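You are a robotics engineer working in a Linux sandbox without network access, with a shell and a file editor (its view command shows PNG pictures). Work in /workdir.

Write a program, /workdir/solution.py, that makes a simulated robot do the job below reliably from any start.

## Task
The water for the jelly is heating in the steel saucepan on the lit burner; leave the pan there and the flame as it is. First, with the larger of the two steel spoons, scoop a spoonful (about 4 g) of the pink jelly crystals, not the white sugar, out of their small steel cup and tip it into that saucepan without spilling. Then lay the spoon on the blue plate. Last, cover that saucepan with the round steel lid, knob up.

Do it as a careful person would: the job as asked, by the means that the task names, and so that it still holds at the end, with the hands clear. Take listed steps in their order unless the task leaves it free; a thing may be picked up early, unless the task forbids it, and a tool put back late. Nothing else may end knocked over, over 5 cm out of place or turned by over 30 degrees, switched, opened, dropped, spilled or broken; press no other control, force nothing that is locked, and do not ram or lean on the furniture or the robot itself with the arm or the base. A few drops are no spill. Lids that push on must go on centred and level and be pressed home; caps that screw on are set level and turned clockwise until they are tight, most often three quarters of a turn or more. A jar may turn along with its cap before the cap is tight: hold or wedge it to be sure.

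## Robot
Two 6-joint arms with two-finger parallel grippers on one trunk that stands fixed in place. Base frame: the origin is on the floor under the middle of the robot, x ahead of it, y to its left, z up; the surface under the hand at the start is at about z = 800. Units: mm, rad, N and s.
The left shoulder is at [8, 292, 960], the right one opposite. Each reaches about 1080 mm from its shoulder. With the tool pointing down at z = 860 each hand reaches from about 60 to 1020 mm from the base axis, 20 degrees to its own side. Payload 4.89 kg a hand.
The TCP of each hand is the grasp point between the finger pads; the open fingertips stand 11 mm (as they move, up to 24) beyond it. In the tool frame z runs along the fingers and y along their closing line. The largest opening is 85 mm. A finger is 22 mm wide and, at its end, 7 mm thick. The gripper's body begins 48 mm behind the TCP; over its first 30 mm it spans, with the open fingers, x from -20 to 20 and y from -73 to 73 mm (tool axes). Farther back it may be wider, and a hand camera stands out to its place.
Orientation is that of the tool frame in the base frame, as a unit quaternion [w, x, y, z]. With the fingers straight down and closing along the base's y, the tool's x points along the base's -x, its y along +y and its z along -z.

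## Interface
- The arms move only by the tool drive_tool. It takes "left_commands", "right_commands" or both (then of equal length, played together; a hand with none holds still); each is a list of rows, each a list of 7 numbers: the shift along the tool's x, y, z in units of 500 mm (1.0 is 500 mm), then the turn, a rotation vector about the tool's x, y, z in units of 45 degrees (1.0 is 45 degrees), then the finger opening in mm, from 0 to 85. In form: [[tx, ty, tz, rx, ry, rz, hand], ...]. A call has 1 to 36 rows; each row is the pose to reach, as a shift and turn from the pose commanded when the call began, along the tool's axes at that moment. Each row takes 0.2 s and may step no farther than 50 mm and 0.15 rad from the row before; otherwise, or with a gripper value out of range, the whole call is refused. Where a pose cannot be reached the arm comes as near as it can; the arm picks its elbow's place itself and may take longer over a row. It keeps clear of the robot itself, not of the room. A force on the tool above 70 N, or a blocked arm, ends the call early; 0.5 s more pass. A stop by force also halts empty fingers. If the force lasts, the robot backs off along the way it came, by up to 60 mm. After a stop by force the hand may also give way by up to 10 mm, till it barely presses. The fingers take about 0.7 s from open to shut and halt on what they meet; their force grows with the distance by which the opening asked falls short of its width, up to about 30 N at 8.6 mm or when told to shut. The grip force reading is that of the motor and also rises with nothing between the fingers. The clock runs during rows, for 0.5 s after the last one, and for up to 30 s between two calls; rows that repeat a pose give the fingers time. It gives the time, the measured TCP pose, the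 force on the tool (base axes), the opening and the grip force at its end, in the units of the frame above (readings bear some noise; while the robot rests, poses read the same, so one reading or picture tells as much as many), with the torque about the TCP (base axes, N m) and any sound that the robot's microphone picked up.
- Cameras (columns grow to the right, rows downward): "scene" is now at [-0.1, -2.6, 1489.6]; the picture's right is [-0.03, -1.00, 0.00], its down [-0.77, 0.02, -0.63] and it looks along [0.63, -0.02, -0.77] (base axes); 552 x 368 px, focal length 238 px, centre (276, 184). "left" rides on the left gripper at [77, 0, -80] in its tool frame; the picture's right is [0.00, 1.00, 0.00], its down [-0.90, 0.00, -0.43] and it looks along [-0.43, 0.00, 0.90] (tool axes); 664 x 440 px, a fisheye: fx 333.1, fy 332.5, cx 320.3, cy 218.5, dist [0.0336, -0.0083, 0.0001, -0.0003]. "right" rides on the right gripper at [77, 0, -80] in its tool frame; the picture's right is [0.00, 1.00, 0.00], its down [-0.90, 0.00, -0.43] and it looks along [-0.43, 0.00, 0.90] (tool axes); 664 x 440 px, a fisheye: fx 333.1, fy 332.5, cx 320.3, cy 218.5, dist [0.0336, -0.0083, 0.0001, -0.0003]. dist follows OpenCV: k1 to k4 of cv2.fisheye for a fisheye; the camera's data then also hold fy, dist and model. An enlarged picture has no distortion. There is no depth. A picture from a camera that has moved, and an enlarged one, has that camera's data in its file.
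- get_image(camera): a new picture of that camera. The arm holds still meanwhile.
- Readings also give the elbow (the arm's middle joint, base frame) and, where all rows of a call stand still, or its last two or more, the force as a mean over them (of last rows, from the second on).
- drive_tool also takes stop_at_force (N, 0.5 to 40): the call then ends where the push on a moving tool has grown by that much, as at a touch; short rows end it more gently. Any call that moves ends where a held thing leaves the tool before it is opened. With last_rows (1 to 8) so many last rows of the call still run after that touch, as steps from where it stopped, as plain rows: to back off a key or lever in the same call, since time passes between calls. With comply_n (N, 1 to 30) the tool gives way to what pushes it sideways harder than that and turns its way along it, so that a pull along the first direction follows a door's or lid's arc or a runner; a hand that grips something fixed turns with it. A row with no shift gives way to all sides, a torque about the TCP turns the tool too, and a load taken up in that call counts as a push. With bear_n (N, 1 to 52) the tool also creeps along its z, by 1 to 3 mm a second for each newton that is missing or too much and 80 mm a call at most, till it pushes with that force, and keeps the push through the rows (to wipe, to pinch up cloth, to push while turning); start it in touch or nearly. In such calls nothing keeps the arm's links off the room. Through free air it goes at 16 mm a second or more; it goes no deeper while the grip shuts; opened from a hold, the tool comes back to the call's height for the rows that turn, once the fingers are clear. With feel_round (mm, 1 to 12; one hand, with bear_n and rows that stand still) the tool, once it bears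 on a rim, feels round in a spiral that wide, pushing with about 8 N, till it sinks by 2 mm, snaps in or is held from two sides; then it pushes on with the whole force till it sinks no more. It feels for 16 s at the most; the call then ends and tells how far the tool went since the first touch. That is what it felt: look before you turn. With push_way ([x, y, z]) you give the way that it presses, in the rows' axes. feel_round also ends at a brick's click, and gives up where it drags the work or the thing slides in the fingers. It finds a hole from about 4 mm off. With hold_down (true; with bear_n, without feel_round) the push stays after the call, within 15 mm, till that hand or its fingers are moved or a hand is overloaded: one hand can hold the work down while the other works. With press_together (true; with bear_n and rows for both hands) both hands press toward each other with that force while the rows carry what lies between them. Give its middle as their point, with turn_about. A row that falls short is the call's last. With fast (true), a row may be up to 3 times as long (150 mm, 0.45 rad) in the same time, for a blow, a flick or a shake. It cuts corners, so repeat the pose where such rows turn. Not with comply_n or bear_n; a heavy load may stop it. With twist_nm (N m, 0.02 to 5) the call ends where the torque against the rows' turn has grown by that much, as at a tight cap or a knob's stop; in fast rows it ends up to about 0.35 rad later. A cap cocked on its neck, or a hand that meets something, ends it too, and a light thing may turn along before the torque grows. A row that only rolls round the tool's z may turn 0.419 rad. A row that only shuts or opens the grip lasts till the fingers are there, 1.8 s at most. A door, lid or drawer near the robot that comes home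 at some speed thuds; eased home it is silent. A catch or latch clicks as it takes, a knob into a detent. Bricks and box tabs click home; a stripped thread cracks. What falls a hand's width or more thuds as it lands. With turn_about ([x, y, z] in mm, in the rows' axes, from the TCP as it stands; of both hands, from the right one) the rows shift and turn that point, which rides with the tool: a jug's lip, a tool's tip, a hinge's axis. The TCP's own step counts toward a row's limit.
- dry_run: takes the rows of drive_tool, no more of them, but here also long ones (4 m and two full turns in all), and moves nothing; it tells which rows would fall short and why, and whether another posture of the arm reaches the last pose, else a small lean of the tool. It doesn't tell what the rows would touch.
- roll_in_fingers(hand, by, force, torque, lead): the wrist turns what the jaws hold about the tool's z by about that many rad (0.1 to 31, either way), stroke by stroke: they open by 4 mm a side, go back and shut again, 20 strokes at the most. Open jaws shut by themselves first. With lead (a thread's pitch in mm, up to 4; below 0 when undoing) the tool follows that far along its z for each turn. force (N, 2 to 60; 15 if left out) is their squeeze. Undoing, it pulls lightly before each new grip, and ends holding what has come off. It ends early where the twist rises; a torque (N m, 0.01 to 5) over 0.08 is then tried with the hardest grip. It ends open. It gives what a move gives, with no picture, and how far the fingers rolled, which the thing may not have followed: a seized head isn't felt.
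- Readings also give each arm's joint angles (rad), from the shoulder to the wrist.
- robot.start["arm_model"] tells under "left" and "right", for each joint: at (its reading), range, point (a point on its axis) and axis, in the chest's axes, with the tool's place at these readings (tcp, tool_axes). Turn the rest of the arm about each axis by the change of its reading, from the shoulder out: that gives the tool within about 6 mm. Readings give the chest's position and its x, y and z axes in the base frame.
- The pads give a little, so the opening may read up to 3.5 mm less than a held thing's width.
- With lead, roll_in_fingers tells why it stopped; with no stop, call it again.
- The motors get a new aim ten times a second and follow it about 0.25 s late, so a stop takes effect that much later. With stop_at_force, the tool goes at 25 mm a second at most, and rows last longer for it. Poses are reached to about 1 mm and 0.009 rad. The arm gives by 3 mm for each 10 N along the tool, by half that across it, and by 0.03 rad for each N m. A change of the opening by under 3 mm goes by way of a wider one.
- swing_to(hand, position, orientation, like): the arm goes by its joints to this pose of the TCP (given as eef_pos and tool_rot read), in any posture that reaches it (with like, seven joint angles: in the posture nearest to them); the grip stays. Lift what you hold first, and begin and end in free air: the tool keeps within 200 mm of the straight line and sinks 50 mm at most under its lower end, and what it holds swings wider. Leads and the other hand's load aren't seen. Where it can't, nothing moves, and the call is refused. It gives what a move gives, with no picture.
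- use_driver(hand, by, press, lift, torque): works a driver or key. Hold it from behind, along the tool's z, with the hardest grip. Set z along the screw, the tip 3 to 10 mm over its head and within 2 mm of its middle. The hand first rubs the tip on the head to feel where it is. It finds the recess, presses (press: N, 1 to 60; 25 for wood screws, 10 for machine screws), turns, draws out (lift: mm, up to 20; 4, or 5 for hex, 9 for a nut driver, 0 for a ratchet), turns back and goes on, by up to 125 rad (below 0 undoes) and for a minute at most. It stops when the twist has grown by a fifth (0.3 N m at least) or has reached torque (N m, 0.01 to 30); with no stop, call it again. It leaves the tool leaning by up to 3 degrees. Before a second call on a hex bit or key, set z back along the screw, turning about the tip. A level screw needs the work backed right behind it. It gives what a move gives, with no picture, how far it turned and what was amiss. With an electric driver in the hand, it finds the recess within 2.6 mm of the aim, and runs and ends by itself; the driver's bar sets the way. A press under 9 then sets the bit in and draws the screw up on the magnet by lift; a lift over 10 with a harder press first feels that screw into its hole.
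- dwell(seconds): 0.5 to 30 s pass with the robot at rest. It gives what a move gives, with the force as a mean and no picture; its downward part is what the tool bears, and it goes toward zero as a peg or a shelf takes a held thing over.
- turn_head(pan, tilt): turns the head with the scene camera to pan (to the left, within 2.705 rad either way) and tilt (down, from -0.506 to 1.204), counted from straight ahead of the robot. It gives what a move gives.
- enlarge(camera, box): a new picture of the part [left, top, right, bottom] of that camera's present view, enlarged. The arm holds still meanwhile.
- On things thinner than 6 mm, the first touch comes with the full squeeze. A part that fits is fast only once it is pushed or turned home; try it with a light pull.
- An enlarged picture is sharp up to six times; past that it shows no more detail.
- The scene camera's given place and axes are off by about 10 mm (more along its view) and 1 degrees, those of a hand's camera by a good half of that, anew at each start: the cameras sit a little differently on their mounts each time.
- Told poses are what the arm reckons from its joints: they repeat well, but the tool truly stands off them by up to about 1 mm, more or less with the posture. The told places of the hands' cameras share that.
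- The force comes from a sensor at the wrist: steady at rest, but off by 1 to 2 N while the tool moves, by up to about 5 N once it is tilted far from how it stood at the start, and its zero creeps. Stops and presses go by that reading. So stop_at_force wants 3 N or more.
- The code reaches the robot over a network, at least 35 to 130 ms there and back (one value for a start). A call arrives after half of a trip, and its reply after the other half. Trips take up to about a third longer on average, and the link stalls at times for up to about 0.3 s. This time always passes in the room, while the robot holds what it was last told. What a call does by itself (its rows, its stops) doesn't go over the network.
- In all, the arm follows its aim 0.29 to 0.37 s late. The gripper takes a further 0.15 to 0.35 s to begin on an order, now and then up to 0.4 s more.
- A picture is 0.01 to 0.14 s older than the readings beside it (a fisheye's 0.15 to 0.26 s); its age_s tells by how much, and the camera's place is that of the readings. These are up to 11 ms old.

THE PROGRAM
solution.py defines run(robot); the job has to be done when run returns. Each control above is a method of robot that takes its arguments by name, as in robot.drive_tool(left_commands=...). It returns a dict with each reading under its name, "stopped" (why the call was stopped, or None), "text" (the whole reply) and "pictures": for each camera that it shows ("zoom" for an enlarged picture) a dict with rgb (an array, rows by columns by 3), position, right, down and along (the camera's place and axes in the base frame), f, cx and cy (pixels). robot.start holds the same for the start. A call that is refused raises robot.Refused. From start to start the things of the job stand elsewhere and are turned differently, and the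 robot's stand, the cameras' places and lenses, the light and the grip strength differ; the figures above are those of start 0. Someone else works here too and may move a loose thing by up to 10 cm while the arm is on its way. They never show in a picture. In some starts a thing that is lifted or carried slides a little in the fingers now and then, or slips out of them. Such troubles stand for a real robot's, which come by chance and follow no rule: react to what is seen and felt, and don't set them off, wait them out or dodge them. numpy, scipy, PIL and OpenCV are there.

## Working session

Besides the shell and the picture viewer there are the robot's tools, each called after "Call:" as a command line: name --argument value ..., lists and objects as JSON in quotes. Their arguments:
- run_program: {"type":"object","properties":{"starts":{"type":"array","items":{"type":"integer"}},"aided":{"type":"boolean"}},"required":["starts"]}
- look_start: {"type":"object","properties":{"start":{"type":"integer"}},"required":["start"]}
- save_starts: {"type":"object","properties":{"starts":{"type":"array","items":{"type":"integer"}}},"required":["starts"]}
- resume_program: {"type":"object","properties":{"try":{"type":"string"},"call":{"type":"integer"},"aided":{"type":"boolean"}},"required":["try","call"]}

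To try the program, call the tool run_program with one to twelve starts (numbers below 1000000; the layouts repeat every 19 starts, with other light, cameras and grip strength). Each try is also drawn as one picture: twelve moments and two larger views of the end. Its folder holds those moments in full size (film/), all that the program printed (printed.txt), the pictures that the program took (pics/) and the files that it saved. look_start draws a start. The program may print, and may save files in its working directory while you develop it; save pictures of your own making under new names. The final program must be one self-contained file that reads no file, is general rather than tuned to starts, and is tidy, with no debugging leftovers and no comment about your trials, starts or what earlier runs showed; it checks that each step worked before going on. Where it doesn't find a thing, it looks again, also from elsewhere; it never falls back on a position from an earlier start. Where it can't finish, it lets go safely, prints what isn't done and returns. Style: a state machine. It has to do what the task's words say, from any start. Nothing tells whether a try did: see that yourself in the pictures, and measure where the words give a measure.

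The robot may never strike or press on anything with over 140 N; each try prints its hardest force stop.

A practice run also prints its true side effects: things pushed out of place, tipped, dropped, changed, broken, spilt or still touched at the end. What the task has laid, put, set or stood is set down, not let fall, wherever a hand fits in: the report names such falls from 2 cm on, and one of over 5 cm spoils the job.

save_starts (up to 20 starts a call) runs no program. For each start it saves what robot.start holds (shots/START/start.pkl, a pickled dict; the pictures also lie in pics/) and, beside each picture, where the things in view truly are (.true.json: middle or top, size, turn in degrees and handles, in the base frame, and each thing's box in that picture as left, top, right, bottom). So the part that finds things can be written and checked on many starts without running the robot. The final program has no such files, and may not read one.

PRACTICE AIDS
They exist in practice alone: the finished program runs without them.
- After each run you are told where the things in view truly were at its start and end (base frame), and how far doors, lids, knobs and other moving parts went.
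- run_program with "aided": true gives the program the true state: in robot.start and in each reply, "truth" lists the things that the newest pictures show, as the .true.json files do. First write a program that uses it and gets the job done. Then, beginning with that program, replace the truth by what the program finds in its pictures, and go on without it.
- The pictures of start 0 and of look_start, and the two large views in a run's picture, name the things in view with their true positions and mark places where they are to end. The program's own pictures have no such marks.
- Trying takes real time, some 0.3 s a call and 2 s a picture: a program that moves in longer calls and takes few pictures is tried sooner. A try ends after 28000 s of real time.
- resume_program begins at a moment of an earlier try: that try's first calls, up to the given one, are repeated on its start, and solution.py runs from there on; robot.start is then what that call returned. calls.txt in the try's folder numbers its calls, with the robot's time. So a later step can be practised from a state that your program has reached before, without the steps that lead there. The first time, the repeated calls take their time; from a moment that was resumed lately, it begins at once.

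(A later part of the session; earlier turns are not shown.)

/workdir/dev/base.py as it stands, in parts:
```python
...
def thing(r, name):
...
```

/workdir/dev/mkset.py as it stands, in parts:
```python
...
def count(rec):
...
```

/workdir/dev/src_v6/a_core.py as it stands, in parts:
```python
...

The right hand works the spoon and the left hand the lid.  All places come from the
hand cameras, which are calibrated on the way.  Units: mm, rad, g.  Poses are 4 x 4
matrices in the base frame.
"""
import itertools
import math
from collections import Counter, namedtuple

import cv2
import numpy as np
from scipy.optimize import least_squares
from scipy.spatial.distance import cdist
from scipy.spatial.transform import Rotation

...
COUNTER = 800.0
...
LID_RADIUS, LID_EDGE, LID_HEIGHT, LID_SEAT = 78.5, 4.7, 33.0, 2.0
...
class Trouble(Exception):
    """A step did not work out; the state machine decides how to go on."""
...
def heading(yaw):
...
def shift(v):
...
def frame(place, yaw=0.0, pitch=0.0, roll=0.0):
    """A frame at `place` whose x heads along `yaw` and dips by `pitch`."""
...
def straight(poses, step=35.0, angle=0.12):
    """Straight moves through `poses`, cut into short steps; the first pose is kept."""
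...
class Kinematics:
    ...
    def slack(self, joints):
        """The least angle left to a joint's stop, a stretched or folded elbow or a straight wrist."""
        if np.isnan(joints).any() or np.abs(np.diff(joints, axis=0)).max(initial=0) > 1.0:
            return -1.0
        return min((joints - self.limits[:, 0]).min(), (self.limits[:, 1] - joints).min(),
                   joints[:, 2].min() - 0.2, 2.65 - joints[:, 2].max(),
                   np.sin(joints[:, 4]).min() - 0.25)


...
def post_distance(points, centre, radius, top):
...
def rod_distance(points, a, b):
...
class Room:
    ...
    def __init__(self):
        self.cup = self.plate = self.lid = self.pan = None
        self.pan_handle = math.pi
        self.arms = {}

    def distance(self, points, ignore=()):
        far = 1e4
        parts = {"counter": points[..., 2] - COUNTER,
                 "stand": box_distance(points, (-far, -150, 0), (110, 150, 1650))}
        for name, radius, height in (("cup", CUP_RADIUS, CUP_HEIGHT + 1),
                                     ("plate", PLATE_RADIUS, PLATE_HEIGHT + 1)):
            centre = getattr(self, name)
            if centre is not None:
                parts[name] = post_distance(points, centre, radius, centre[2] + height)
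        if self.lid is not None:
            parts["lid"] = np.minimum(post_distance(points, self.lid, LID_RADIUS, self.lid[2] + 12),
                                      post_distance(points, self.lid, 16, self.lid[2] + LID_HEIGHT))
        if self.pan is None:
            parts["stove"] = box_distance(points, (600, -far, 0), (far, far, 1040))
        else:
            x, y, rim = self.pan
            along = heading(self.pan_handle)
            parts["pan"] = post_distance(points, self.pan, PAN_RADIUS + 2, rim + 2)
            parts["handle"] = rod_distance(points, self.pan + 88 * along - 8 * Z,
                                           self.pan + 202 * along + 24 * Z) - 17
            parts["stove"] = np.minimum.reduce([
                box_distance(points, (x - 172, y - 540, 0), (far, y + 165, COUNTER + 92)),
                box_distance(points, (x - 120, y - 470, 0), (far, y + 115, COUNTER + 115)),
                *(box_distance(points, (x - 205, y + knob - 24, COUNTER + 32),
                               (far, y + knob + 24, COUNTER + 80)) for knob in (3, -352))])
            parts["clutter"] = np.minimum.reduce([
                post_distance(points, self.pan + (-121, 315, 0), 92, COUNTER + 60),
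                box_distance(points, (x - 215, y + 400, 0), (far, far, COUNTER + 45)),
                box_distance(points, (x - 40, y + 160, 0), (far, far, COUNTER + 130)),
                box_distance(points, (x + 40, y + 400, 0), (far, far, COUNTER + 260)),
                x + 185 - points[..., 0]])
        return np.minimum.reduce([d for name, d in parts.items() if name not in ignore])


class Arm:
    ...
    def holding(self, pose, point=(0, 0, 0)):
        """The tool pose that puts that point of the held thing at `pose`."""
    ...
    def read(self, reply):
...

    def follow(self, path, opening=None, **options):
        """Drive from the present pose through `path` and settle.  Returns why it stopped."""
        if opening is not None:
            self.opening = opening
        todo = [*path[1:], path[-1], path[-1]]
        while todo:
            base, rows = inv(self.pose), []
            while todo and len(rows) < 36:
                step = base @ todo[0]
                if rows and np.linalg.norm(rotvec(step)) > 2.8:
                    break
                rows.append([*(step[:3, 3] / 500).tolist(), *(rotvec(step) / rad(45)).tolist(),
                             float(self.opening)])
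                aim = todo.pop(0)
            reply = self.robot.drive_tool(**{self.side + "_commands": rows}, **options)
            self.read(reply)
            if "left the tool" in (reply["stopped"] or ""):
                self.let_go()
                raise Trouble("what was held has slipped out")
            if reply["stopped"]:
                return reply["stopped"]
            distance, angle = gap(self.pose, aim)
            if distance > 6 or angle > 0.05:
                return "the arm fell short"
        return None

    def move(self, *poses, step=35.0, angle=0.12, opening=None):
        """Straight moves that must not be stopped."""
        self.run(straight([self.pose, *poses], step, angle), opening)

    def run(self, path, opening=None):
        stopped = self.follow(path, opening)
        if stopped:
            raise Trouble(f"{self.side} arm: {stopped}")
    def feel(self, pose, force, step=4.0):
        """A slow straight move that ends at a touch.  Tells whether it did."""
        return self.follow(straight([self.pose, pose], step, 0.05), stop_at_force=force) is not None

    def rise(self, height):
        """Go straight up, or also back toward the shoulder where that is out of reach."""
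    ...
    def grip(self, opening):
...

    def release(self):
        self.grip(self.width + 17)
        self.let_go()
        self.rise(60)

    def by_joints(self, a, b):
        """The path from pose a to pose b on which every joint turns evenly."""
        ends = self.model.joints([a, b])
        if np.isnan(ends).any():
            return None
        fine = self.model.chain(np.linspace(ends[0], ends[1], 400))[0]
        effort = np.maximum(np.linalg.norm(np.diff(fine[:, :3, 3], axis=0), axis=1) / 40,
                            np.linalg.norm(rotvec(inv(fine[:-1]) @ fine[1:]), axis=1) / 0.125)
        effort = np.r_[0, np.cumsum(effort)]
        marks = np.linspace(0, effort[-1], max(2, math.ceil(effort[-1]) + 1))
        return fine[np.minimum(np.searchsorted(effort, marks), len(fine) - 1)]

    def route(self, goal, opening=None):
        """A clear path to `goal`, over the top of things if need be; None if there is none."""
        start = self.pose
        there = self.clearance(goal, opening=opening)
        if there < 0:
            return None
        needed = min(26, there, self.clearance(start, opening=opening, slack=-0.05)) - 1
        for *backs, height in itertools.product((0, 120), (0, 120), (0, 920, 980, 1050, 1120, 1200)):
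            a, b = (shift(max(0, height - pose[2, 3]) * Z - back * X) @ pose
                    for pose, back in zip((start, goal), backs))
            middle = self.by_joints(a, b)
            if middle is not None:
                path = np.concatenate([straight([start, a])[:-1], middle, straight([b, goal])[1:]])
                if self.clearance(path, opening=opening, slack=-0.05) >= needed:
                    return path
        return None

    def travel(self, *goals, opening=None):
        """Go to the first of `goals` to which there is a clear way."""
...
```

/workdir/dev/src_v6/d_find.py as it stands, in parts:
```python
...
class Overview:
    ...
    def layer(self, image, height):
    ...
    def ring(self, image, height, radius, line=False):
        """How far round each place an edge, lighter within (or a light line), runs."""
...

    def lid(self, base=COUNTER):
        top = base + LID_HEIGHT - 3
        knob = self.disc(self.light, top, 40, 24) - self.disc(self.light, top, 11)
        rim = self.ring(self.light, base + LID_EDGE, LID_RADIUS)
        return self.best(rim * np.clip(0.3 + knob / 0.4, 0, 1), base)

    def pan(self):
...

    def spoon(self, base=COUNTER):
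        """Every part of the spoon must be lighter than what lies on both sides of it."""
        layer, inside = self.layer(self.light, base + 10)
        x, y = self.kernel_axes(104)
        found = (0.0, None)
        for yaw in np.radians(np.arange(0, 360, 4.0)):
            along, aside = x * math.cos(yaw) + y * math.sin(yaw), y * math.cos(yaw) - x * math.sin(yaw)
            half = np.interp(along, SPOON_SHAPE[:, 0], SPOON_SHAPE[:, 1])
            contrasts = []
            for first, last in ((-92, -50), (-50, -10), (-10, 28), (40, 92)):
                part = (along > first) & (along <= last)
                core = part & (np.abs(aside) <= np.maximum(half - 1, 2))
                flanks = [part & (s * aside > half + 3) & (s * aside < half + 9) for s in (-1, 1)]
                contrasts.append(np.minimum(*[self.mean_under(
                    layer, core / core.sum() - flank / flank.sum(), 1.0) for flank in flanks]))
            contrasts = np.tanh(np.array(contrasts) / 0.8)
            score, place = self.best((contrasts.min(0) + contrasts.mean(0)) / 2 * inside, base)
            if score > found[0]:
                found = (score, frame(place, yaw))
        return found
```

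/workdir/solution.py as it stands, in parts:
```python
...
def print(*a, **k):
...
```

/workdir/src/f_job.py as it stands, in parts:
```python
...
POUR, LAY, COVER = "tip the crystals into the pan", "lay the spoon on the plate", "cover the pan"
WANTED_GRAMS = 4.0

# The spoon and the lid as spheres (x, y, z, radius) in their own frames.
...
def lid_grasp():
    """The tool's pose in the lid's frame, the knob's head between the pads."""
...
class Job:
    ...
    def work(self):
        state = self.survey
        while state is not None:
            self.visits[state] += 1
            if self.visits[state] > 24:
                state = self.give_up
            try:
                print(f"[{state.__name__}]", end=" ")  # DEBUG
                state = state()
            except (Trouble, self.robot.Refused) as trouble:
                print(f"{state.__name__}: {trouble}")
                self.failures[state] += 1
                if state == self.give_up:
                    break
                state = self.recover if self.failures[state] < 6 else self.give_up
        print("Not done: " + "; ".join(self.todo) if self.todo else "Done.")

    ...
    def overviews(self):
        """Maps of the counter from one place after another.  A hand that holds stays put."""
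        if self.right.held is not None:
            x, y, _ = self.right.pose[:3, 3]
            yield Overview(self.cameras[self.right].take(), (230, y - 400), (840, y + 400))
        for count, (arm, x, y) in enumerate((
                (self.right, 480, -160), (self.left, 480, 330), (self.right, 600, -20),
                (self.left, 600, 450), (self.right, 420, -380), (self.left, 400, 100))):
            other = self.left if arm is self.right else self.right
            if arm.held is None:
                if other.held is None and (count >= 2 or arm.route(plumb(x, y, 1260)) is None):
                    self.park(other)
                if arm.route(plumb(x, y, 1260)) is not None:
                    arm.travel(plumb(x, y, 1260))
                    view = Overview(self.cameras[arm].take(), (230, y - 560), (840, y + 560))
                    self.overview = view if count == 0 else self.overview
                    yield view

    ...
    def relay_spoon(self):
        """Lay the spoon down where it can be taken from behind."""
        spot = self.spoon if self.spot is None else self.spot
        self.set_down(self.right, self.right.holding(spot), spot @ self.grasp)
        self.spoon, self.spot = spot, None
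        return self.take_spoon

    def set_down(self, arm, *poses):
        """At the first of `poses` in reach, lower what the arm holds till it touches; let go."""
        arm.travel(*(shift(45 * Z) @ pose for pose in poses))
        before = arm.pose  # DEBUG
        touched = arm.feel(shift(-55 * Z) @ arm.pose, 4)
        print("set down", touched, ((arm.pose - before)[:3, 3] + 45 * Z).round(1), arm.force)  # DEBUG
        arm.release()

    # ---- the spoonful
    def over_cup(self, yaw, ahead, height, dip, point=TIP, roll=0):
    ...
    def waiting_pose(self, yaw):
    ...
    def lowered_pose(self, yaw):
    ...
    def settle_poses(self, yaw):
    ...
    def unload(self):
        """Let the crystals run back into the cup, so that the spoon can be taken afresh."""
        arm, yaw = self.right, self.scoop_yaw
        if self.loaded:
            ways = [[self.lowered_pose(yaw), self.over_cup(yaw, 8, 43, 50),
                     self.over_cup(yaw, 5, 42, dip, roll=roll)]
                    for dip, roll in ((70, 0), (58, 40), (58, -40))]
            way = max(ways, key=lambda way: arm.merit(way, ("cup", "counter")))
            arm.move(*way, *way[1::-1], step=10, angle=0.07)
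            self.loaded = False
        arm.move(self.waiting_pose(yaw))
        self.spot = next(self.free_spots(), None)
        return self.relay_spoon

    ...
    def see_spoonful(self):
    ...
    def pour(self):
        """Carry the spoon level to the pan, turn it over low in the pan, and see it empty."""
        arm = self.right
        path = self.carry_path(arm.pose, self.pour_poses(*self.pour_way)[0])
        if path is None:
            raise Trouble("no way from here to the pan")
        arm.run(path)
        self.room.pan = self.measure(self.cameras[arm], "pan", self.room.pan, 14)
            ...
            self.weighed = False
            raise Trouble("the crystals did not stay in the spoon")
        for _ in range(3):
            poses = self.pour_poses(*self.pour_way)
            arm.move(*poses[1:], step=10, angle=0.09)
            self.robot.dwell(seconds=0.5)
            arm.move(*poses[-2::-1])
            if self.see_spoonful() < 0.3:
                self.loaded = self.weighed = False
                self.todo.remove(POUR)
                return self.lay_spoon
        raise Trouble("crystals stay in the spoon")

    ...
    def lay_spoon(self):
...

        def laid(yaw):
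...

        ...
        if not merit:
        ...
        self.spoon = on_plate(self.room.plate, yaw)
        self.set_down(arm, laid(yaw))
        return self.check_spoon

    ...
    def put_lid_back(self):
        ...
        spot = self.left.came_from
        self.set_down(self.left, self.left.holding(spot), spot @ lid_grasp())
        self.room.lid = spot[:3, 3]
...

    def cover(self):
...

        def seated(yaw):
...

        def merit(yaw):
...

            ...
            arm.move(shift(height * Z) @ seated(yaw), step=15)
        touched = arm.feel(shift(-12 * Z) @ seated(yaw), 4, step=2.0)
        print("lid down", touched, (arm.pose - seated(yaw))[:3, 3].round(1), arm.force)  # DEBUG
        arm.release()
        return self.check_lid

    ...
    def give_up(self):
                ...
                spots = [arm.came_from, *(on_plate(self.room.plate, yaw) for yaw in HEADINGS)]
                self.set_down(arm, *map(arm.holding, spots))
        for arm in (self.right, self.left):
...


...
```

```bash
cd /workdir && python3 - <<'EOF'
def rep(a,b):
    global s
    assert s.count(a)==1,(s.count(a),a)
    s=s.replace(a,b)

p='src/a_core.py'; s=open(p).read()
rep('''The right hand works the spoon and the left hand the lid.  All places come from the
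hand cameras, which are calibrated on the way.  Units: mm, rad, g.  Poses are 4 x 4
matrices in the base frame.
''','''The right hand works the spoon and the left hand the lid.  All places come from the
hand cameras, which are calibrated on the way.  Units: mm, rad, g.  Poses are 4 x 4
matrices in the base frame.

The states of `Job`, in the order in which they run when all goes well:

    survey, find_pan, calibrate_right, take_spoon, go_to_cup, scoop, shed, weigh, pour,
    lay_spoon, check_spoon, calibrate_left, take_lid, cover, check_lid

`resume` picks the next part of the job.  `relay_spoon`, `drag_spoon`, `unload` and
`put_lid_back` lead to a better grasp.  Any trouble leads to `recover`, and too much of it
to `give_up`.
''')
rep('''        """The least angle left to a joint's stop, a stretched or folded elbow or a straight wrist."""''',
    '''        """The least angle to a joint's stop, a stretched or folded elbow, or a straight wrist."""''')
rep('''        self.pan_handle = math.pi
''','')
rep('''    def distance(self, points, ignore=()):
''','''    def distance(self, points, ignore=()):
        """How far each point is from the nearest thing.  The stove's zones go by the pan."""
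''')
rep('''            parts["lid"] = np.minimum(post_distance(points, self.lid, LID_RADIUS, self.lid[2] + 12),
                                      post_distance(points, self.lid, 16, self.lid[2] + LID_HEIGHT))
''','''            parts["lid"] = np.minimum(
                post_distance(points, self.lid, LID_RADIUS, self.lid[2] + 12),
                post_distance(points, self.lid, 16, self.lid[2] + LID_HEIGHT))
''')
rep('''            along = heading(self.pan_handle)
''','')
rep('''rod_distance(points, self.pan + 88 * along - 8 * Z,
                                           self.pan + 202 * along + 24 * Z) - 17''','''rod_distance(points, self.pan + (-88, 5, -8),
                                           self.pan + (-202, 12, 24)) - 19''')
rep('''            parts["clutter"] = np.minimum.reduce([''','''            parts["wall and kitchenware"] = np.minimum.reduce([''')
rep('''    def move(self, *poses, step=35.0, angle=0.12, opening=None):
        """Straight moves that must not be stopped."""
        self.run(straight([self.pose, *poses], step, angle), opening)

    def run(self, path, opening=None):
        stopped = self.follow(path, opening)
''','''    def move(self, *poses, step=35.0, angle=0.12):
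        """Straight moves that must not be stopped."""
        self.run(straight([self.pose, *poses], step, angle))

    def run(self, path):
        stopped = self.follow(path)
''')
rep('''    def follow(self, path, opening=None, **options):
        """Drive from the present pose through `path` and settle.  Returns why it stopped."""
        if opening is not None:
            self.opening = opening
''','''    def follow(self, path, **options):
        """Drive from the present pose through `path` and settle.  Returns why it stopped."""
''')
rep('''        return self.follow(straight([self.pose, pose], step, 0.05), stop_at_force=force) is not None
''','''        stopped = self.follow(straight([self.pose, pose], step, 0.05), stop_at_force=force)
        return stopped is not None
''')
rep('''    def release(self):
        self.grip(self.width + 17)
''','''    def put_down(self, pose, step=4.0):
        """Lower what is held toward `pose` till it rests on something, let go and rise."""
        if not self.feel(pose, 4, step):
            raise Trouble("there is nothing to bear what is held")
        print("set down", (self.pose - pose)[:3, 3].round(1), self.force)  # DEBUG
        self.grip(self.width + 17)
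''')
rep('''        for *backs, height in itertools.product((0, 120), (0, 120), (0, 920, 980, 1050, 1120, 1200)):
''','''        heights = (0, 920, 980, 1050, 1120, 1200)
        for *backs, height in itertools.product((0, 120), (0, 120), heights):
''')
rep('''                path = np.concatenate([straight([start, a])[:-1], middle, straight([b, goal])[1:]])
''','''                path = np.vstack([straight([start, a])[:-1], middle, straight([b, goal])[1:]])
''')
open(p,'w').write(s)

p='src/d_find.py'; s=open(p).read()
rep('''    def lid(self, base=COUNTER):
        top = base + LID_HEIGHT - 3
''','''    def lid(self):
        top = COUNTER + LID_HEIGHT - 3
''')
rep("self.ring(self.light, base + LID_EDGE, LID_RADIUS)","self.ring(self.light, COUNTER + LID_EDGE, LID_RADIUS)")
rep("np.clip(0.3 + knob / 0.4, 0, 1), base)","np.clip(0.3 + knob / 0.4, 0, 1), COUNTER)")
rep("def spoon(self, base=COUNTER):","def spoon(self):")
rep('''"""Every part of the spoon must be lighter than what lies on both sides of it."""''','''"""Every part of the large spoon must be lighter than what lies on both sides of it."""''')
rep("self.layer(self.light, base + 10)","self.layer(self.light, COUNTER + 10)")
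rep("/ 2 * inside, base)","/ 2 * inside, COUNTER)")
rep('''            along, aside = x * math.cos(yaw) + y * math.sin(yaw), y * math.cos(yaw) - x * math.sin(yaw)
''','''            cos, sin = math.cos(yaw), math.sin(yaw)
            along, aside = x * cos + y * sin, y * cos - x * sin
''')
open(p,'w').write(s)

p='src/f_job.py'; s=open(p).read()
rep('''except (Trouble, self.robot.Refused) as trouble:''','''except (Trouble, ValueError, self.robot.Refused) as trouble:''')
rep("self.failures[state] < 6 else","self.failures[state] < MOST_FAILURES else")
rep("self.visits[state] > 24:","self.visits[state] > MOST_VISITS:")
rep("WANTED_GRAMS = 4.0\n","WANTED_GRAMS, TRACE_GRAMS = 4.0, 0.3\nMOST_VISITS, MOST_FAILURES = 24, 8\n")
rep("if self.see_spoonful() < 0.3:","if self.see_spoonful() < TRACE_GRAMS:")
rep("self.overview = view if count == 0 else self.overview","if count == 0 or self.overview is None:\n                        self.overview = view")
rep('''        """At the first of `poses` in reach, lower what the arm holds till it touches; let go."""
        arm.travel(*(shift(45 * Z) @ pose for pose in poses))
        before = arm.pose  # DEBUG
        touched = arm.feel(shift(-55 * Z) @ arm.pose, 4)
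        print("set down", touched, ((arm.pose - before)[:3, 3] + 45 * Z).round(1), arm.force)  # DEBUG
        arm.release()
''','')
rep('''    def set_down(self, arm, *poses):

''','')
rep("self.set_down(self.right, self.right.holding(spot), spot @ self.grasp)","self.right.set_down(self.right.holding(spot), spot @ self.grasp)")
rep("self.set_down(arm, laid(yaw))","arm.set_down(laid(yaw))")
rep("self.set_down(self.left, self.left.holding(spot), spot @ lid_grasp())","self.left.set_down(self.left.holding(spot), spot @ lid_grasp())")
rep("self.set_down(arm, *map(arm.holding, spots))","arm.set_down(*map(arm.holding, spots))")
rep('''        touched = arm.feel(shift(-12 * Z) @ seated(yaw), 4, step=2.0)
        print("lid down", touched, (arm.pose - seated(yaw))[:3, 3].round(1), arm.force)  # DEBUG
        arm.release()
''','''        arm.lower(shift(-12 * Z) @ seated(yaw), step=2.0)
''')
rep('''        if self.loaded:
            ways = [[self.lowered_pose(yaw), self.over_cup(yaw, 8, 43, 50),
                     self.over_cup(yaw, 5, 42, dip, roll=roll)]
                    for dip, roll in ((70, 0), (58, 40), (58, -40))]
            way = max(ways, key=lambda way: arm.merit(way, ("cup", "counter")))
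            arm.move(*way, *way[1::-1], step=10, angle=0.07)
            self.loaded = False
        arm.move(self.waiting_pose(yaw))
''','''        for _ in range(3):
            if self.loaded:
                ways = [[self.lowered_pose(yaw), self.over_cup(yaw, 8, 43, 50),
                         self.over_cup(yaw, 5, 42, dip, roll=roll)]
                        for dip, roll in ((70, 0), (58, 40), (58, -40))]
                way = max(ways, key=lambda poses: arm.merit(poses, ("cup", "counter")))
                arm.move(*way, *way[1::-1], *self.settle_poses(yaw)[1:], step=10, angle=0.07)
                self.loaded = self.see_spoonful() > TRACE_GRAMS
        arm.move(self.waiting_pose(yaw))
''')
open(p,'w').write(s)

p='src/a_core.py'; s=open(p).read()
rep("def put_down(self, pose, step=4.0):","def lower(self, pose, step=4.0):")
rep('''    def by_joints(self, a, b):''','''    def set_down(self, *poses):
        """Set down what is held at the first of these tool poses that the arm can get to."""
        self.travel(*(shift(45 * Z) @ pose for pose in poses))
        self.lower(shift(-55 * Z) @ self.pose)

    def by_joints(self, a, b):''')
open(p,'w').write(s)
EOF
cat > dev/final.sh <<'EOF'
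#!/bin/bash
cd /workdir; cat src/*.py | grep -v "# DEBUG" > solution.py; python3 -m py_compile solution.py && wc -l solution.py; awk 'length>100{print FILENAME": "FNR": "length": "$0}' solution.py; python3 -m pyflakes solution.py 2>/dev/null
EOF
chmod +x dev/final.sh; dev/final.sh
```

```text
1529 solution.py
solution.py: 364: 101:         homeward = unit((self.model.base @ self.model.mirror[:3, :3] - self.pose[:3, 3]) * (1, 1, 0))
solution.py: 850: 104:     fine, coarse = (np.array(np.gradient(cv2.GaussianBlur(light, (0, 0), blur))) for blur in (0.8, 2.4))
solution.py: 853: 107:     total, *aligned = (cv2.GaussianBlur(sharp * part, (0, 0), 7) for part in (1, np.cos(way), np.sin(way)))
solution.py: 973: 102:         arm.travel(*(camera.aimed(target, distance + farther, rad(yaw), rad(slant + more), rad(above))
solution.py: 980: 103:         radius = {"cup": CUP_RADIUS, "plate": PLATE_RADIUS, "lid": LID_RADIUS, "pan": PAN_RADIUS}[name]
solution.py: 993: 105:         setattr(self.room, name, self.measure(camera, name, getattr(self.room, name) + rim, reach) - rim)
solution.py: 1063: 106:         centre, correction, misfit = fit_mount(camera.mount, camera.see_fingers(), sights, centre, radius)
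solution.py: 1112: 105:                 if coming >= least and leaving >= min(least, 0) - 4 and (not best or merit > best.merit):
solution.py: 1131: 103:                     and self.room.distance(np.vstack([there, there + 45 * Z]), ("counter",)).min() > 35
solution.py: 1282: 101:         scoops = [(arm.merit([self.waiting_pose(yaw), self.lowered_pose(yaw), *self.scoop_poses(yaw),
solution.py: 1290: 105:             if self.carry_path(self.settle_poses(scoop)[-1], self.pour_poses(pour, side)[0]) is not None:
solution.py: 1325: 101:         stopped = arm.follow(straight([arm.pose, *self.scoop_poses(yaw)], 4, 0.05), stop_at_force=12)
solution.py: 1389: 102:         merit, yaw = max((arm.merit([shift(110 * Z) @ laid(yaw), laid(yaw)], ("plate", "counter"), 30)
solution.py: 1423: 105:         merit, yaw = max((arm.merit(way(yaw), ("lid", "counter"), 55) * (1 - 0.05 * abs(yaw + 0.5)), yaw)
```

```bash
cd /workdir && cat dev/final.sh && cat dev/build.sh && wc -l src/*.py && cat src/a_core.py
```

```text
#!/bin/bash
cd /workdir; cat src/*.py | grep -v "# DEBUG" > solution.py; python3 -m py_compile solution.py && wc -l solution.py; awk 'length>100{print FILENAME": "FNR": "length": "$0}' solution.py; python3 -m pyflakes solution.py 2>/dev/null
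#!/bin/bash
cd /workdir; cat src/*.py "$@" > solution.py; python3 -m py_compile solution.py && wc -l solution.py
  428 src/a_core.py
   86 src/b_camera.py
  103 src/c_rims.py
  223 src/d_find.py
   23 src/e_load.py
  696 src/f_job.py
 1559 total
"""Scoop jelly crystals into the saucepan, lay the spoon on the plate, put the lid on.

The right hand works the spoon and the left hand the lid.  All places come from the
hand cameras, which are calibrated on the way.  Units: mm, rad, g.  Poses are 4 x 4
matrices in the base frame.

The states of `Job`, in the order in which they run when all goes well:

    survey, find_pan, calibrate_right, take_spoon, go_to_cup, scoop, shed, weigh, pour,
    lay_spoon, check_spoon, calibrate_left, take_lid, cover, check_lid

`resume` picks the next part of the job.  `relay_spoon`, `drag_spoon`, `unload` and
`put_lid_back` lead to a better grasp.  Any trouble leads to `recover`, and too much of it
to `give_up`.
"""
import itertools
import math
from collections import Counter, namedtuple

import cv2
import numpy as np
from scipy.optimize import least_squares
from scipy.spatial.distance import cdist
from scipy.spatial.transform import Rotation

X, Y, Z = np.eye(3)
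rad = math.radians

COUNTER = 800.0
CUP_RADIUS, CUP_HEIGHT = 42.1, 41.5
PLATE_RADIUS, PLATE_HEIGHT = 100.6, 19.5
LID_RADIUS, LID_EDGE, LID_HEIGHT, LID_SEAT = 78.5, 4.7, 33.0, 2.0
PAN_RADIUS, PAN_RIM = 72.0, 991.5


class Trouble(Exception):
    """A step did not work out; the state machine decides how to go on."""


# ---------------------------------------------------------------- geometry

def unit(v):
    v = np.asarray(v, float)
    return v / np.linalg.norm(v, axis=-1, keepdims=True)


def wrap(angle):
    return (angle + math.pi) % (2 * math.pi) - math.pi


def heading(yaw):
    return np.array([math.cos(yaw), math.sin(yaw), 0.0])


def shift(v):
    pose = np.eye(4)
    pose[:3, 3] = v
    return pose


def turn(v):
    pose = np.eye(4)
    pose[:3, :3] = Rotation.from_rotvec(v).as_matrix()
    return pose


def frame(place, yaw=0.0, pitch=0.0, roll=0.0):
    """A frame at `place` whose x heads along `yaw` and dips by `pitch`."""
    return shift(place) @ turn(yaw * Z) @ turn(pitch * Y) @ turn(roll * X)


def inv(pose):
    return np.linalg.inv(pose)


def moved(pose, points):
    return np.asarray(points, float) @ pose[:3, :3].T + pose[:3, 3]


def rotvec(pose):
    return Rotation.from_matrix(pose[..., :3, :3]).as_rotvec()


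def yaw_of(pose):
    return math.atan2(pose[1, 0], pose[0, 0])


def gap(a, b):
    """Distance and angle between two poses."""
    return np.linalg.norm(a[:3, 3] - b[:3, 3]), np.linalg.norm(rotvec(inv(a) @ b))


def straight(poses, step=35.0, angle=0.12):
    """Straight moves through `poses`, cut into short steps; the first pose is kept."""
    path = [poses[0]]
    for a, b in zip(poses, poses[1:]):
        way, spin = b[:3, 3] - a[:3, 3], rotvec(inv(a) @ b)
        n = math.ceil(max(np.linalg.norm(way) / step, np.linalg.norm(spin) / angle) - 1e-6)
        path += [shift(way * k / n) @ a @ turn(spin * k / n) for k in range(1, n + 1)]


def leaning_tool(lean):
    """Tool axes for a grasp from above and behind, the camera over the thing's +x side."""
    return turn(-lean * Y) @ turn(math.pi * X)


# ---------------------------------------------------------------- arm model

class Kinematics:
    """One arm in its elbow-up posture.  The left arm is the right one's mirror image."""

    def __init__(self, start, side):
        model = start["arm_model"][side]
        point, tcp = np.array(model["point"]), np.array(model["tcp"])
        self.mirror = np.diag([1.0, -1.0 if side == "left" else 1.0, 1.0, 1.0])
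        self.base = (point[0] + start["chest position"]) @ self.mirror[:3, :3]
        across = np.array(model["axis"][1])
        self.upper = np.linalg.norm(np.cross(point[3] - point[1], across))
        self.fore = np.linalg.norm(np.cross(point[4] - point[3], across))
        self.offset = abs((point[5] - point[0]) @ across)
        self.link = abs((point[6] - point[5]) @ model["axis"][5])
        self.hand = abs((tcp - point[5]) @ model["axis"][6])
        self.limits = np.delete(np.array(model["range"]), 2, axis=0)

    def joints(self, poses):
        """Joint angles for each pose; NaN where it is out of reach."""
        poses = self.mirror @ np.reshape(poses, (-1, 4, 4)) @ self.mirror
        x, z = poses[:, :3, 0], poses[:, :3, 2]
        wrist = poses[:, :3, 3] - self.hand * z - self.base
        with np.errstate(invalid="ignore", divide="ignore"):
            pan = (np.arctan2(wrist[:, 1], wrist[:, 0])
                   - np.arcsin(self.offset / np.hypot(wrist[:, 0], wrist[:, 1])))
            out = np.stack([np.cos(pan), np.sin(pan), 0 * pan], axis=1)
            across = np.cross(Z, out)
            link = unit(np.cross(z, across))
            end = wrist - self.link * link
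            a, b = (end * out).sum(1), end[:, 2]
            elbow = np.arccos((a * a + b * b - self.upper ** 2 - self.fore ** 2)
                              / (2 * self.upper * self.fore))
            lift = np.arctan2(a, b) - np.arctan2(self.fore * np.sin(elbow),
                                                 self.upper + self.fore * np.cos(elbow))
            bend = lift + elbow + math.pi / 2 - np.arctan2((link * out).sum(1), link[:, 2])
            middle = self.limits[3].mean()
            swing = np.arccos((z * across).sum(1))
            spin = np.arctan2((np.cross(x, link) * z).sum(1), -(link * x).sum(1))
            return np.stack([pan, lift, elbow, wrap(bend - middle) + middle, swing, spin], axis=1)

    def chain(self, joints):
        """Tool poses, and the elbow, the forearm's end and the two wrist centres."""
        pan, lift, elbow, bend, swing, spin = np.reshape(joints, (-1, 6)).T[:, :, None]
        out = np.cos(pan) * X + np.sin(pan) * Y
        across = np.cross(Z, out)

        def leaning(angle):
            return np.sin(angle) * out + np.cos(angle) * Z

        knee = self.base + self.upper * leaning(lift)
        end = knee + self.fore * leaning(lift + elbow)
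        link = leaning(lift + elbow + math.pi / 2 - bend)
        inner = end + self.offset * across
        wrist = inner + self.link * link
        z = np.cos(swing) * across + np.sin(swing) * np.cross(across, link)
        x = -np.cos(spin) * link - np.sin(spin) * np.cross(z, link)
        poses = np.tile(np.eye(4), (len(z), 1, 1))
        poses[:, :3] = np.stack([x, np.cross(z, x), z, wrist + self.hand * z], axis=2)
        points = np.stack([knee, end, inner, wrist], axis=1) @ self.mirror[:3, :3]
        return self.mirror @ poses @ self.mirror, points

    def slack(self, joints):
        """The least angle to a joint's stop, a stretched or folded elbow, or a straight wrist."""
        if np.isnan(joints).any() or np.abs(np.diff(joints, axis=0)).max(initial=0) > 1.0:
            return -1.0
        return min((joints - self.limits[:, 0]).min(), (self.limits[:, 1] - joints).min(),
                   joints[:, 2].min() - 0.2, 2.65 - joints[:, 2].max(),
                   np.sin(joints[:, 4]).min() - 0.25)


def hand_spheres(opening):
    """The hand as spheres (x, y, z, radius) in the tool frame; the pads' twelve come first."""
    half = opening / 2
    tip = math.sqrt(57.5 ** 2 - (half - 5.5) ** 2) - 33
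    finger = ((7, half + 3.5, tip - 4, 4.2), (6, half + 5, tip - 16, 6), (5, half + 5, tip - 29, 7),
              (10, half + 8, tip - 44, 10), (2, half + 22, tip - 51, 12),
              (2, half / 2 + 37, tip / 2 - 61, 15), (0, 52, -72, 22))
    body = [(0, 0, -80, 32), (0, 0, -115, 44), (0, 0, -155, 42), (0, 0, -195, 42),
            (0, 0, -255, 52), (83, 0, -103, 25), (55, 0, -120, 13), (-40, 0, -105, 29)]
    return np.array([(i * x, k * y, z, r) for x, y, z, r in finger
                     for i in (-1, 1) for k in (-1, 1)] + body)


def carried(spheres, pose):
    return np.c_[moved(pose, spheres[:, :3]), spheres[:, 3]]


def box_distance(points, low, high):
    excess = np.maximum(np.subtract(low, points), points - high)
    return np.linalg.norm(np.maximum(excess, 0), axis=-1) + np.minimum(excess.max(-1), 0)


def post_distance(points, centre, radius, top):
    side = np.linalg.norm(points[..., :2] - centre[:2], axis=-1) - radius
    up = points[..., 2] - top
    return np.hypot(np.maximum(side, 0), np.maximum(up, 0)) + np.minimum(np.maximum(side, up), 0)


def rod_distance(points, a, b):
    t = np.clip(((points - a) * (b - a)).sum(-1) / ((b - a) ** 2).sum(-1), 0, 1)
    return np.linalg.norm(points - a - t[..., None] * (b - a), axis=-1)


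class Room:
    """What has been found so far, and the space that the arms must keep out of."""

    def __init__(self):
        self.cup = self.plate = self.lid = self.pan = None
        self.arms = {}

    def distance(self, points, ignore=()):
        """How far each point is from the nearest thing.  The stove's zones go by the pan."""
        far = 1e4
        parts = {"counter": points[..., 2] - COUNTER,
                 "stand": box_distance(points, (-far, -150, 0), (110, 150, 1650))}
        for name, radius, height in (("cup", CUP_RADIUS, CUP_HEIGHT + 1),
                                     ("plate", PLATE_RADIUS, PLATE_HEIGHT + 1)):
            centre = getattr(self, name)
            if centre is not None:
                parts[name] = post_distance(points, centre, radius, centre[2] + height)
        if self.lid is not None:
            parts["lid"] = np.minimum(
                post_distance(points, self.lid, LID_RADIUS, self.lid[2] + 12),
                post_distance(points, self.lid, 16, self.lid[2] + LID_HEIGHT))
        if self.pan is None:
            parts["stove"] = box_distance(points, (600, -far, 0), (far, far, 1040))
        else:
            x, y, rim = self.pan
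            parts["pan"] = post_distance(points, self.pan, PAN_RADIUS + 2, rim + 2)
            parts["handle"] = rod_distance(points, self.pan + (-88, 5, -8),
                                           self.pan + (-202, 12, 24)) - 19
            parts["stove"] = np.minimum.reduce([
                box_distance(points, (x - 172, y - 540, 0), (far, y + 165, COUNTER + 92)),
                box_distance(points, (x - 120, y - 470, 0), (far, y + 115, COUNTER + 115)),
                *(box_distance(points, (x - 205, y + knob - 24, COUNTER + 32),
                               (far, y + knob + 24, COUNTER + 80)) for knob in (3, -352))])
            parts["wall and kitchenware"] = np.minimum.reduce([
                post_distance(points, self.pan + (-121, 315, 0), 92, COUNTER + 60),
                box_distance(points, (x - 215, y + 400, 0), (far, far, COUNTER + 45)),
                box_distance(points, (x - 40, y + 160, 0), (far, far, COUNTER + 130)),
                box_distance(points, (x + 40, y + 400, 0), (far, far, COUNTER + 260)),
                x + 185 - points[..., 0]])
        return np.minimum.reduce([d for name, d in parts.items() if name not in ignore])


class Arm:
    """One arm: its readings, checked paths and moves."""

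    def __init__(self, robot, side, room):
        self.robot, self.side, self.room = robot, side, room
        self.model = Kinematics(robot.start, side)
        self.opening, self.came_from = 85.0, None
        self.let_go()
        self.read(robot.start)

    def hold(self, pose, spheres):
        """Note that the hand holds a thing of that shape at `pose` in the tool frame."""
        self.held, self.load = pose, carried(spheres, pose)

    def let_go(self):
        self.held, self.load = None, np.zeros((0, 4))

    def check_hold(self):
        if self.width < 1:
            self.let_go()
            raise Trouble(f"{self.side} arm: the fingers are empty")

    def holding(self, pose, point=(0, 0, 0)):
        """The tool pose that puts that point of the held thing at `pose`."""
        return pose @ shift(np.negative(point)) @ inv(self.held)

    def read(self, reply):
        w, x, y, z = reply[self.side + "_tool_rot"]
        self.pose = shift(reply[self.side + "_eef_pos"])
        self.pose[:3, :3] = Rotation.from_quat([x, y, z, w]).as_matrix()
        self.width = reply[self.side + "_gripper_width"]
        self.force = np.array(reply[self.side + "_contact_force"])  # DEBUG
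        joints = np.delete(reply[self.side + "_joint angles"], 2)
        self.room.arms[self.side] = self.body(joints, hand_spheres(self.width))[0]

    def body(self, joints, spheres):
        """For each posture, the arm's seven spheres and then these, given in the tool frame."""
        poses, points = self.model.chain(joints)
        knee, end, inner, wrist = np.moveaxis(points, 1, 0)
        links = np.stack([knee, (2 * knee + end) / 3, (knee + 2 * end) / 3, end,
                          (end + inner) / 2, inner, (inner + wrist) / 2], axis=1)
        hand = np.einsum("nij,kj->nki", poses[:, :3, :3], spheres[:, :3]) + poses[:, None, :3, 3]
        radii = np.r_[75, 55, 50, 60, 50, 62, 45, spheres[:, 3]]
        return np.dstack([np.concatenate([links, hand], axis=1), np.tile(radii, (len(poses), 1))])

    def clearance(self, path, touch=(), opening=None, load=None, slack=0.02):
        """The least gap to the room along `path`; the pads and the load may `touch` things."""
        joints = self.model.joints(path)
        if self.model.slack(joints) < slack:
            return -math.inf
        load = self.load if load is None else load
        hand = hand_spheres(self.opening if opening is None else opening)
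        body = self.body(joints, np.vstack([load, hand]))
        centres, radii = body[..., :3], body[0, :, 3]
        gaps = self.room.distance(centres)
        tips = slice(7, 7 + len(load) + 12)
        gaps[:, tips] = self.room.distance(centres[:, tips], touch)
        forearm = rod_distance(centres[:, 7:], centres[:, :1], centres[:, 3:4]) - 45
        other = self.room.arms["left" if self.side == "right" else "right"]
        between = cdist(centres.reshape(-1, 3), other[:, :3]) - other[:, 3] - 15
        gaps[:, 7:] = np.minimum(gaps[:, 7:], forearm)
        return (np.minimum(gaps, between.min(1).reshape(gaps.shape)) - radii).min()

    def merit(self, poses, touch, opening=None, load=None, least=6):
        """How well the straight moves through `poses` suit the arm; 0 if they don't."""
        path = straight(poses, 25, 0.2)
        room = self.clearance(path, touch, opening, load, slack=0.06)
        if room < least:
            return 0.0
        return math.tanh(room / 20) + math.tanh(self.model.slack(self.model.joints(path)) / 0.3)

    def follow(self, path, **options):
        """Drive from the present pose through `path` and settle.  Returns why it stopped."""
        todo = [*path[1:], path[-1], path[-1]]
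        while todo:
            base, rows = inv(self.pose), []
            while todo and len(rows) < 36:
                step = base @ todo[0]
                if rows and np.linalg.norm(rotvec(step)) > 2.8:
                    break
                rows.append([*(step[:3, 3] / 500).tolist(), *(rotvec(step) / rad(45)).tolist(),
                             float(self.opening)])
                aim = todo.pop(0)
            reply = self.robot.drive_tool(**{self.side + "_commands": rows}, **options)
            self.read(reply)
            if "left the tool" in (reply["stopped"] or ""):
                self.let_go()
                raise Trouble("what was held has slipped out")
            if reply["stopped"]:
                return reply["stopped"]
            distance, angle = gap(self.pose, aim)
            if distance > 6 or angle > 0.05:
                return "the arm fell short"
        return None

    def move(self, *poses, step=35.0, angle=0.12):
        """Straight moves that must not be stopped."""
        self.run(straight([self.pose, *poses], step, angle))

    def run(self, path):
        stopped = self.follow(path)
        if stopped:
            raise Trouble(f"{self.side} arm: {stopped}")

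    def feel(self, pose, force, step=4.0):
        """A slow straight move that ends at a touch.  Tells whether it did."""
        stopped = self.follow(straight([self.pose, pose], step, 0.05), stop_at_force=force)
        return stopped is not None

    def rise(self, height):
        """Go straight up, or also back toward the shoulder where that is out of reach."""
        homeward = unit((self.model.base @ self.model.mirror[:3, :3] - self.pose[:3, 3]) * (1, 1, 0))
        for back in (0, 20, 50):
            way = [shift(15 * Z) @ self.pose, shift(height * Z + back * homeward) @ self.pose]
            if self.model.slack(self.model.joints(way)) > 0:
                break
        self.move(*way, step=15)

    def grip(self, opening):
        self.opening = opening
        self.read(self.robot.drive_tool(**{self.side + "_commands": [[0.0] * 6 + [opening]] * 2}))

    def lower(self, pose, step=4.0):
        """Lower what is held toward `pose` till it rests on something, let go and rise."""
        if not self.feel(pose, 4, step):
            raise Trouble("there is nothing to bear what is held")
        print("set down", (self.pose - pose)[:3, 3].round(1), self.force)  # DEBUG
        self.grip(self.width + 17)
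        self.let_go()
        self.rise(60)

    def set_down(self, *poses):
        """Set down what is held at the first of these tool poses that the arm can get to."""
        self.travel(*(shift(45 * Z) @ pose for pose in poses))
        self.lower(shift(-55 * Z) @ self.pose)

    def by_joints(self, a, b):
        """The path from pose a to pose b on which every joint turns evenly."""
        ends = self.model.joints([a, b])
        if np.isnan(ends).any():
            return None
        fine = self.model.chain(np.linspace(ends[0], ends[1], 400))[0]
        effort = np.maximum(np.linalg.norm(np.diff(fine[:, :3, 3], axis=0), axis=1) / 40,
                            np.linalg.norm(rotvec(inv(fine[:-1]) @ fine[1:]), axis=1) / 0.125)
        effort = np.r_[0, np.cumsum(effort)]
        marks = np.linspace(0, effort[-1], max(2, math.ceil(effort[-1]) + 1))
        return fine[np.minimum(np.searchsorted(effort, marks), len(fine) - 1)]

    def route(self, goal, opening=None):
        """A clear path to `goal`, over the top of things if need be; None if there is none."""
        start = self.pose
        there = self.clearance(goal, opening=opening)
        if there < 0:
            return None
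        needed = min(26, there, self.clearance(start, opening=opening, slack=-0.05)) - 1
        heights = (0, 920, 980, 1050, 1120, 1200)
        for *backs, height in itertools.product((0, 120), (0, 120), heights):
            a, b = (shift(max(0, height - pose[2, 3]) * Z - back * X) @ pose
                    for pose, back in zip((start, goal), backs))
            middle = self.by_joints(a, b)
            if middle is not None:
                path = np.vstack([straight([start, a])[:-1], middle, straight([b, goal])[1:]])
                if self.clearance(path, opening=opening, slack=-0.05) >= needed:
                    return path
        return None

    def travel(self, *goals, opening=None):
        """Go to the first of `goals` to which there is a clear way."""
        if opening is not None:
            self.opening = opening
        for goal in goals:
            path = self.route(goal)
            if path is not None:
                return self.run(path)
        raise Trouble(f"{self.side} arm: no clear way")
```

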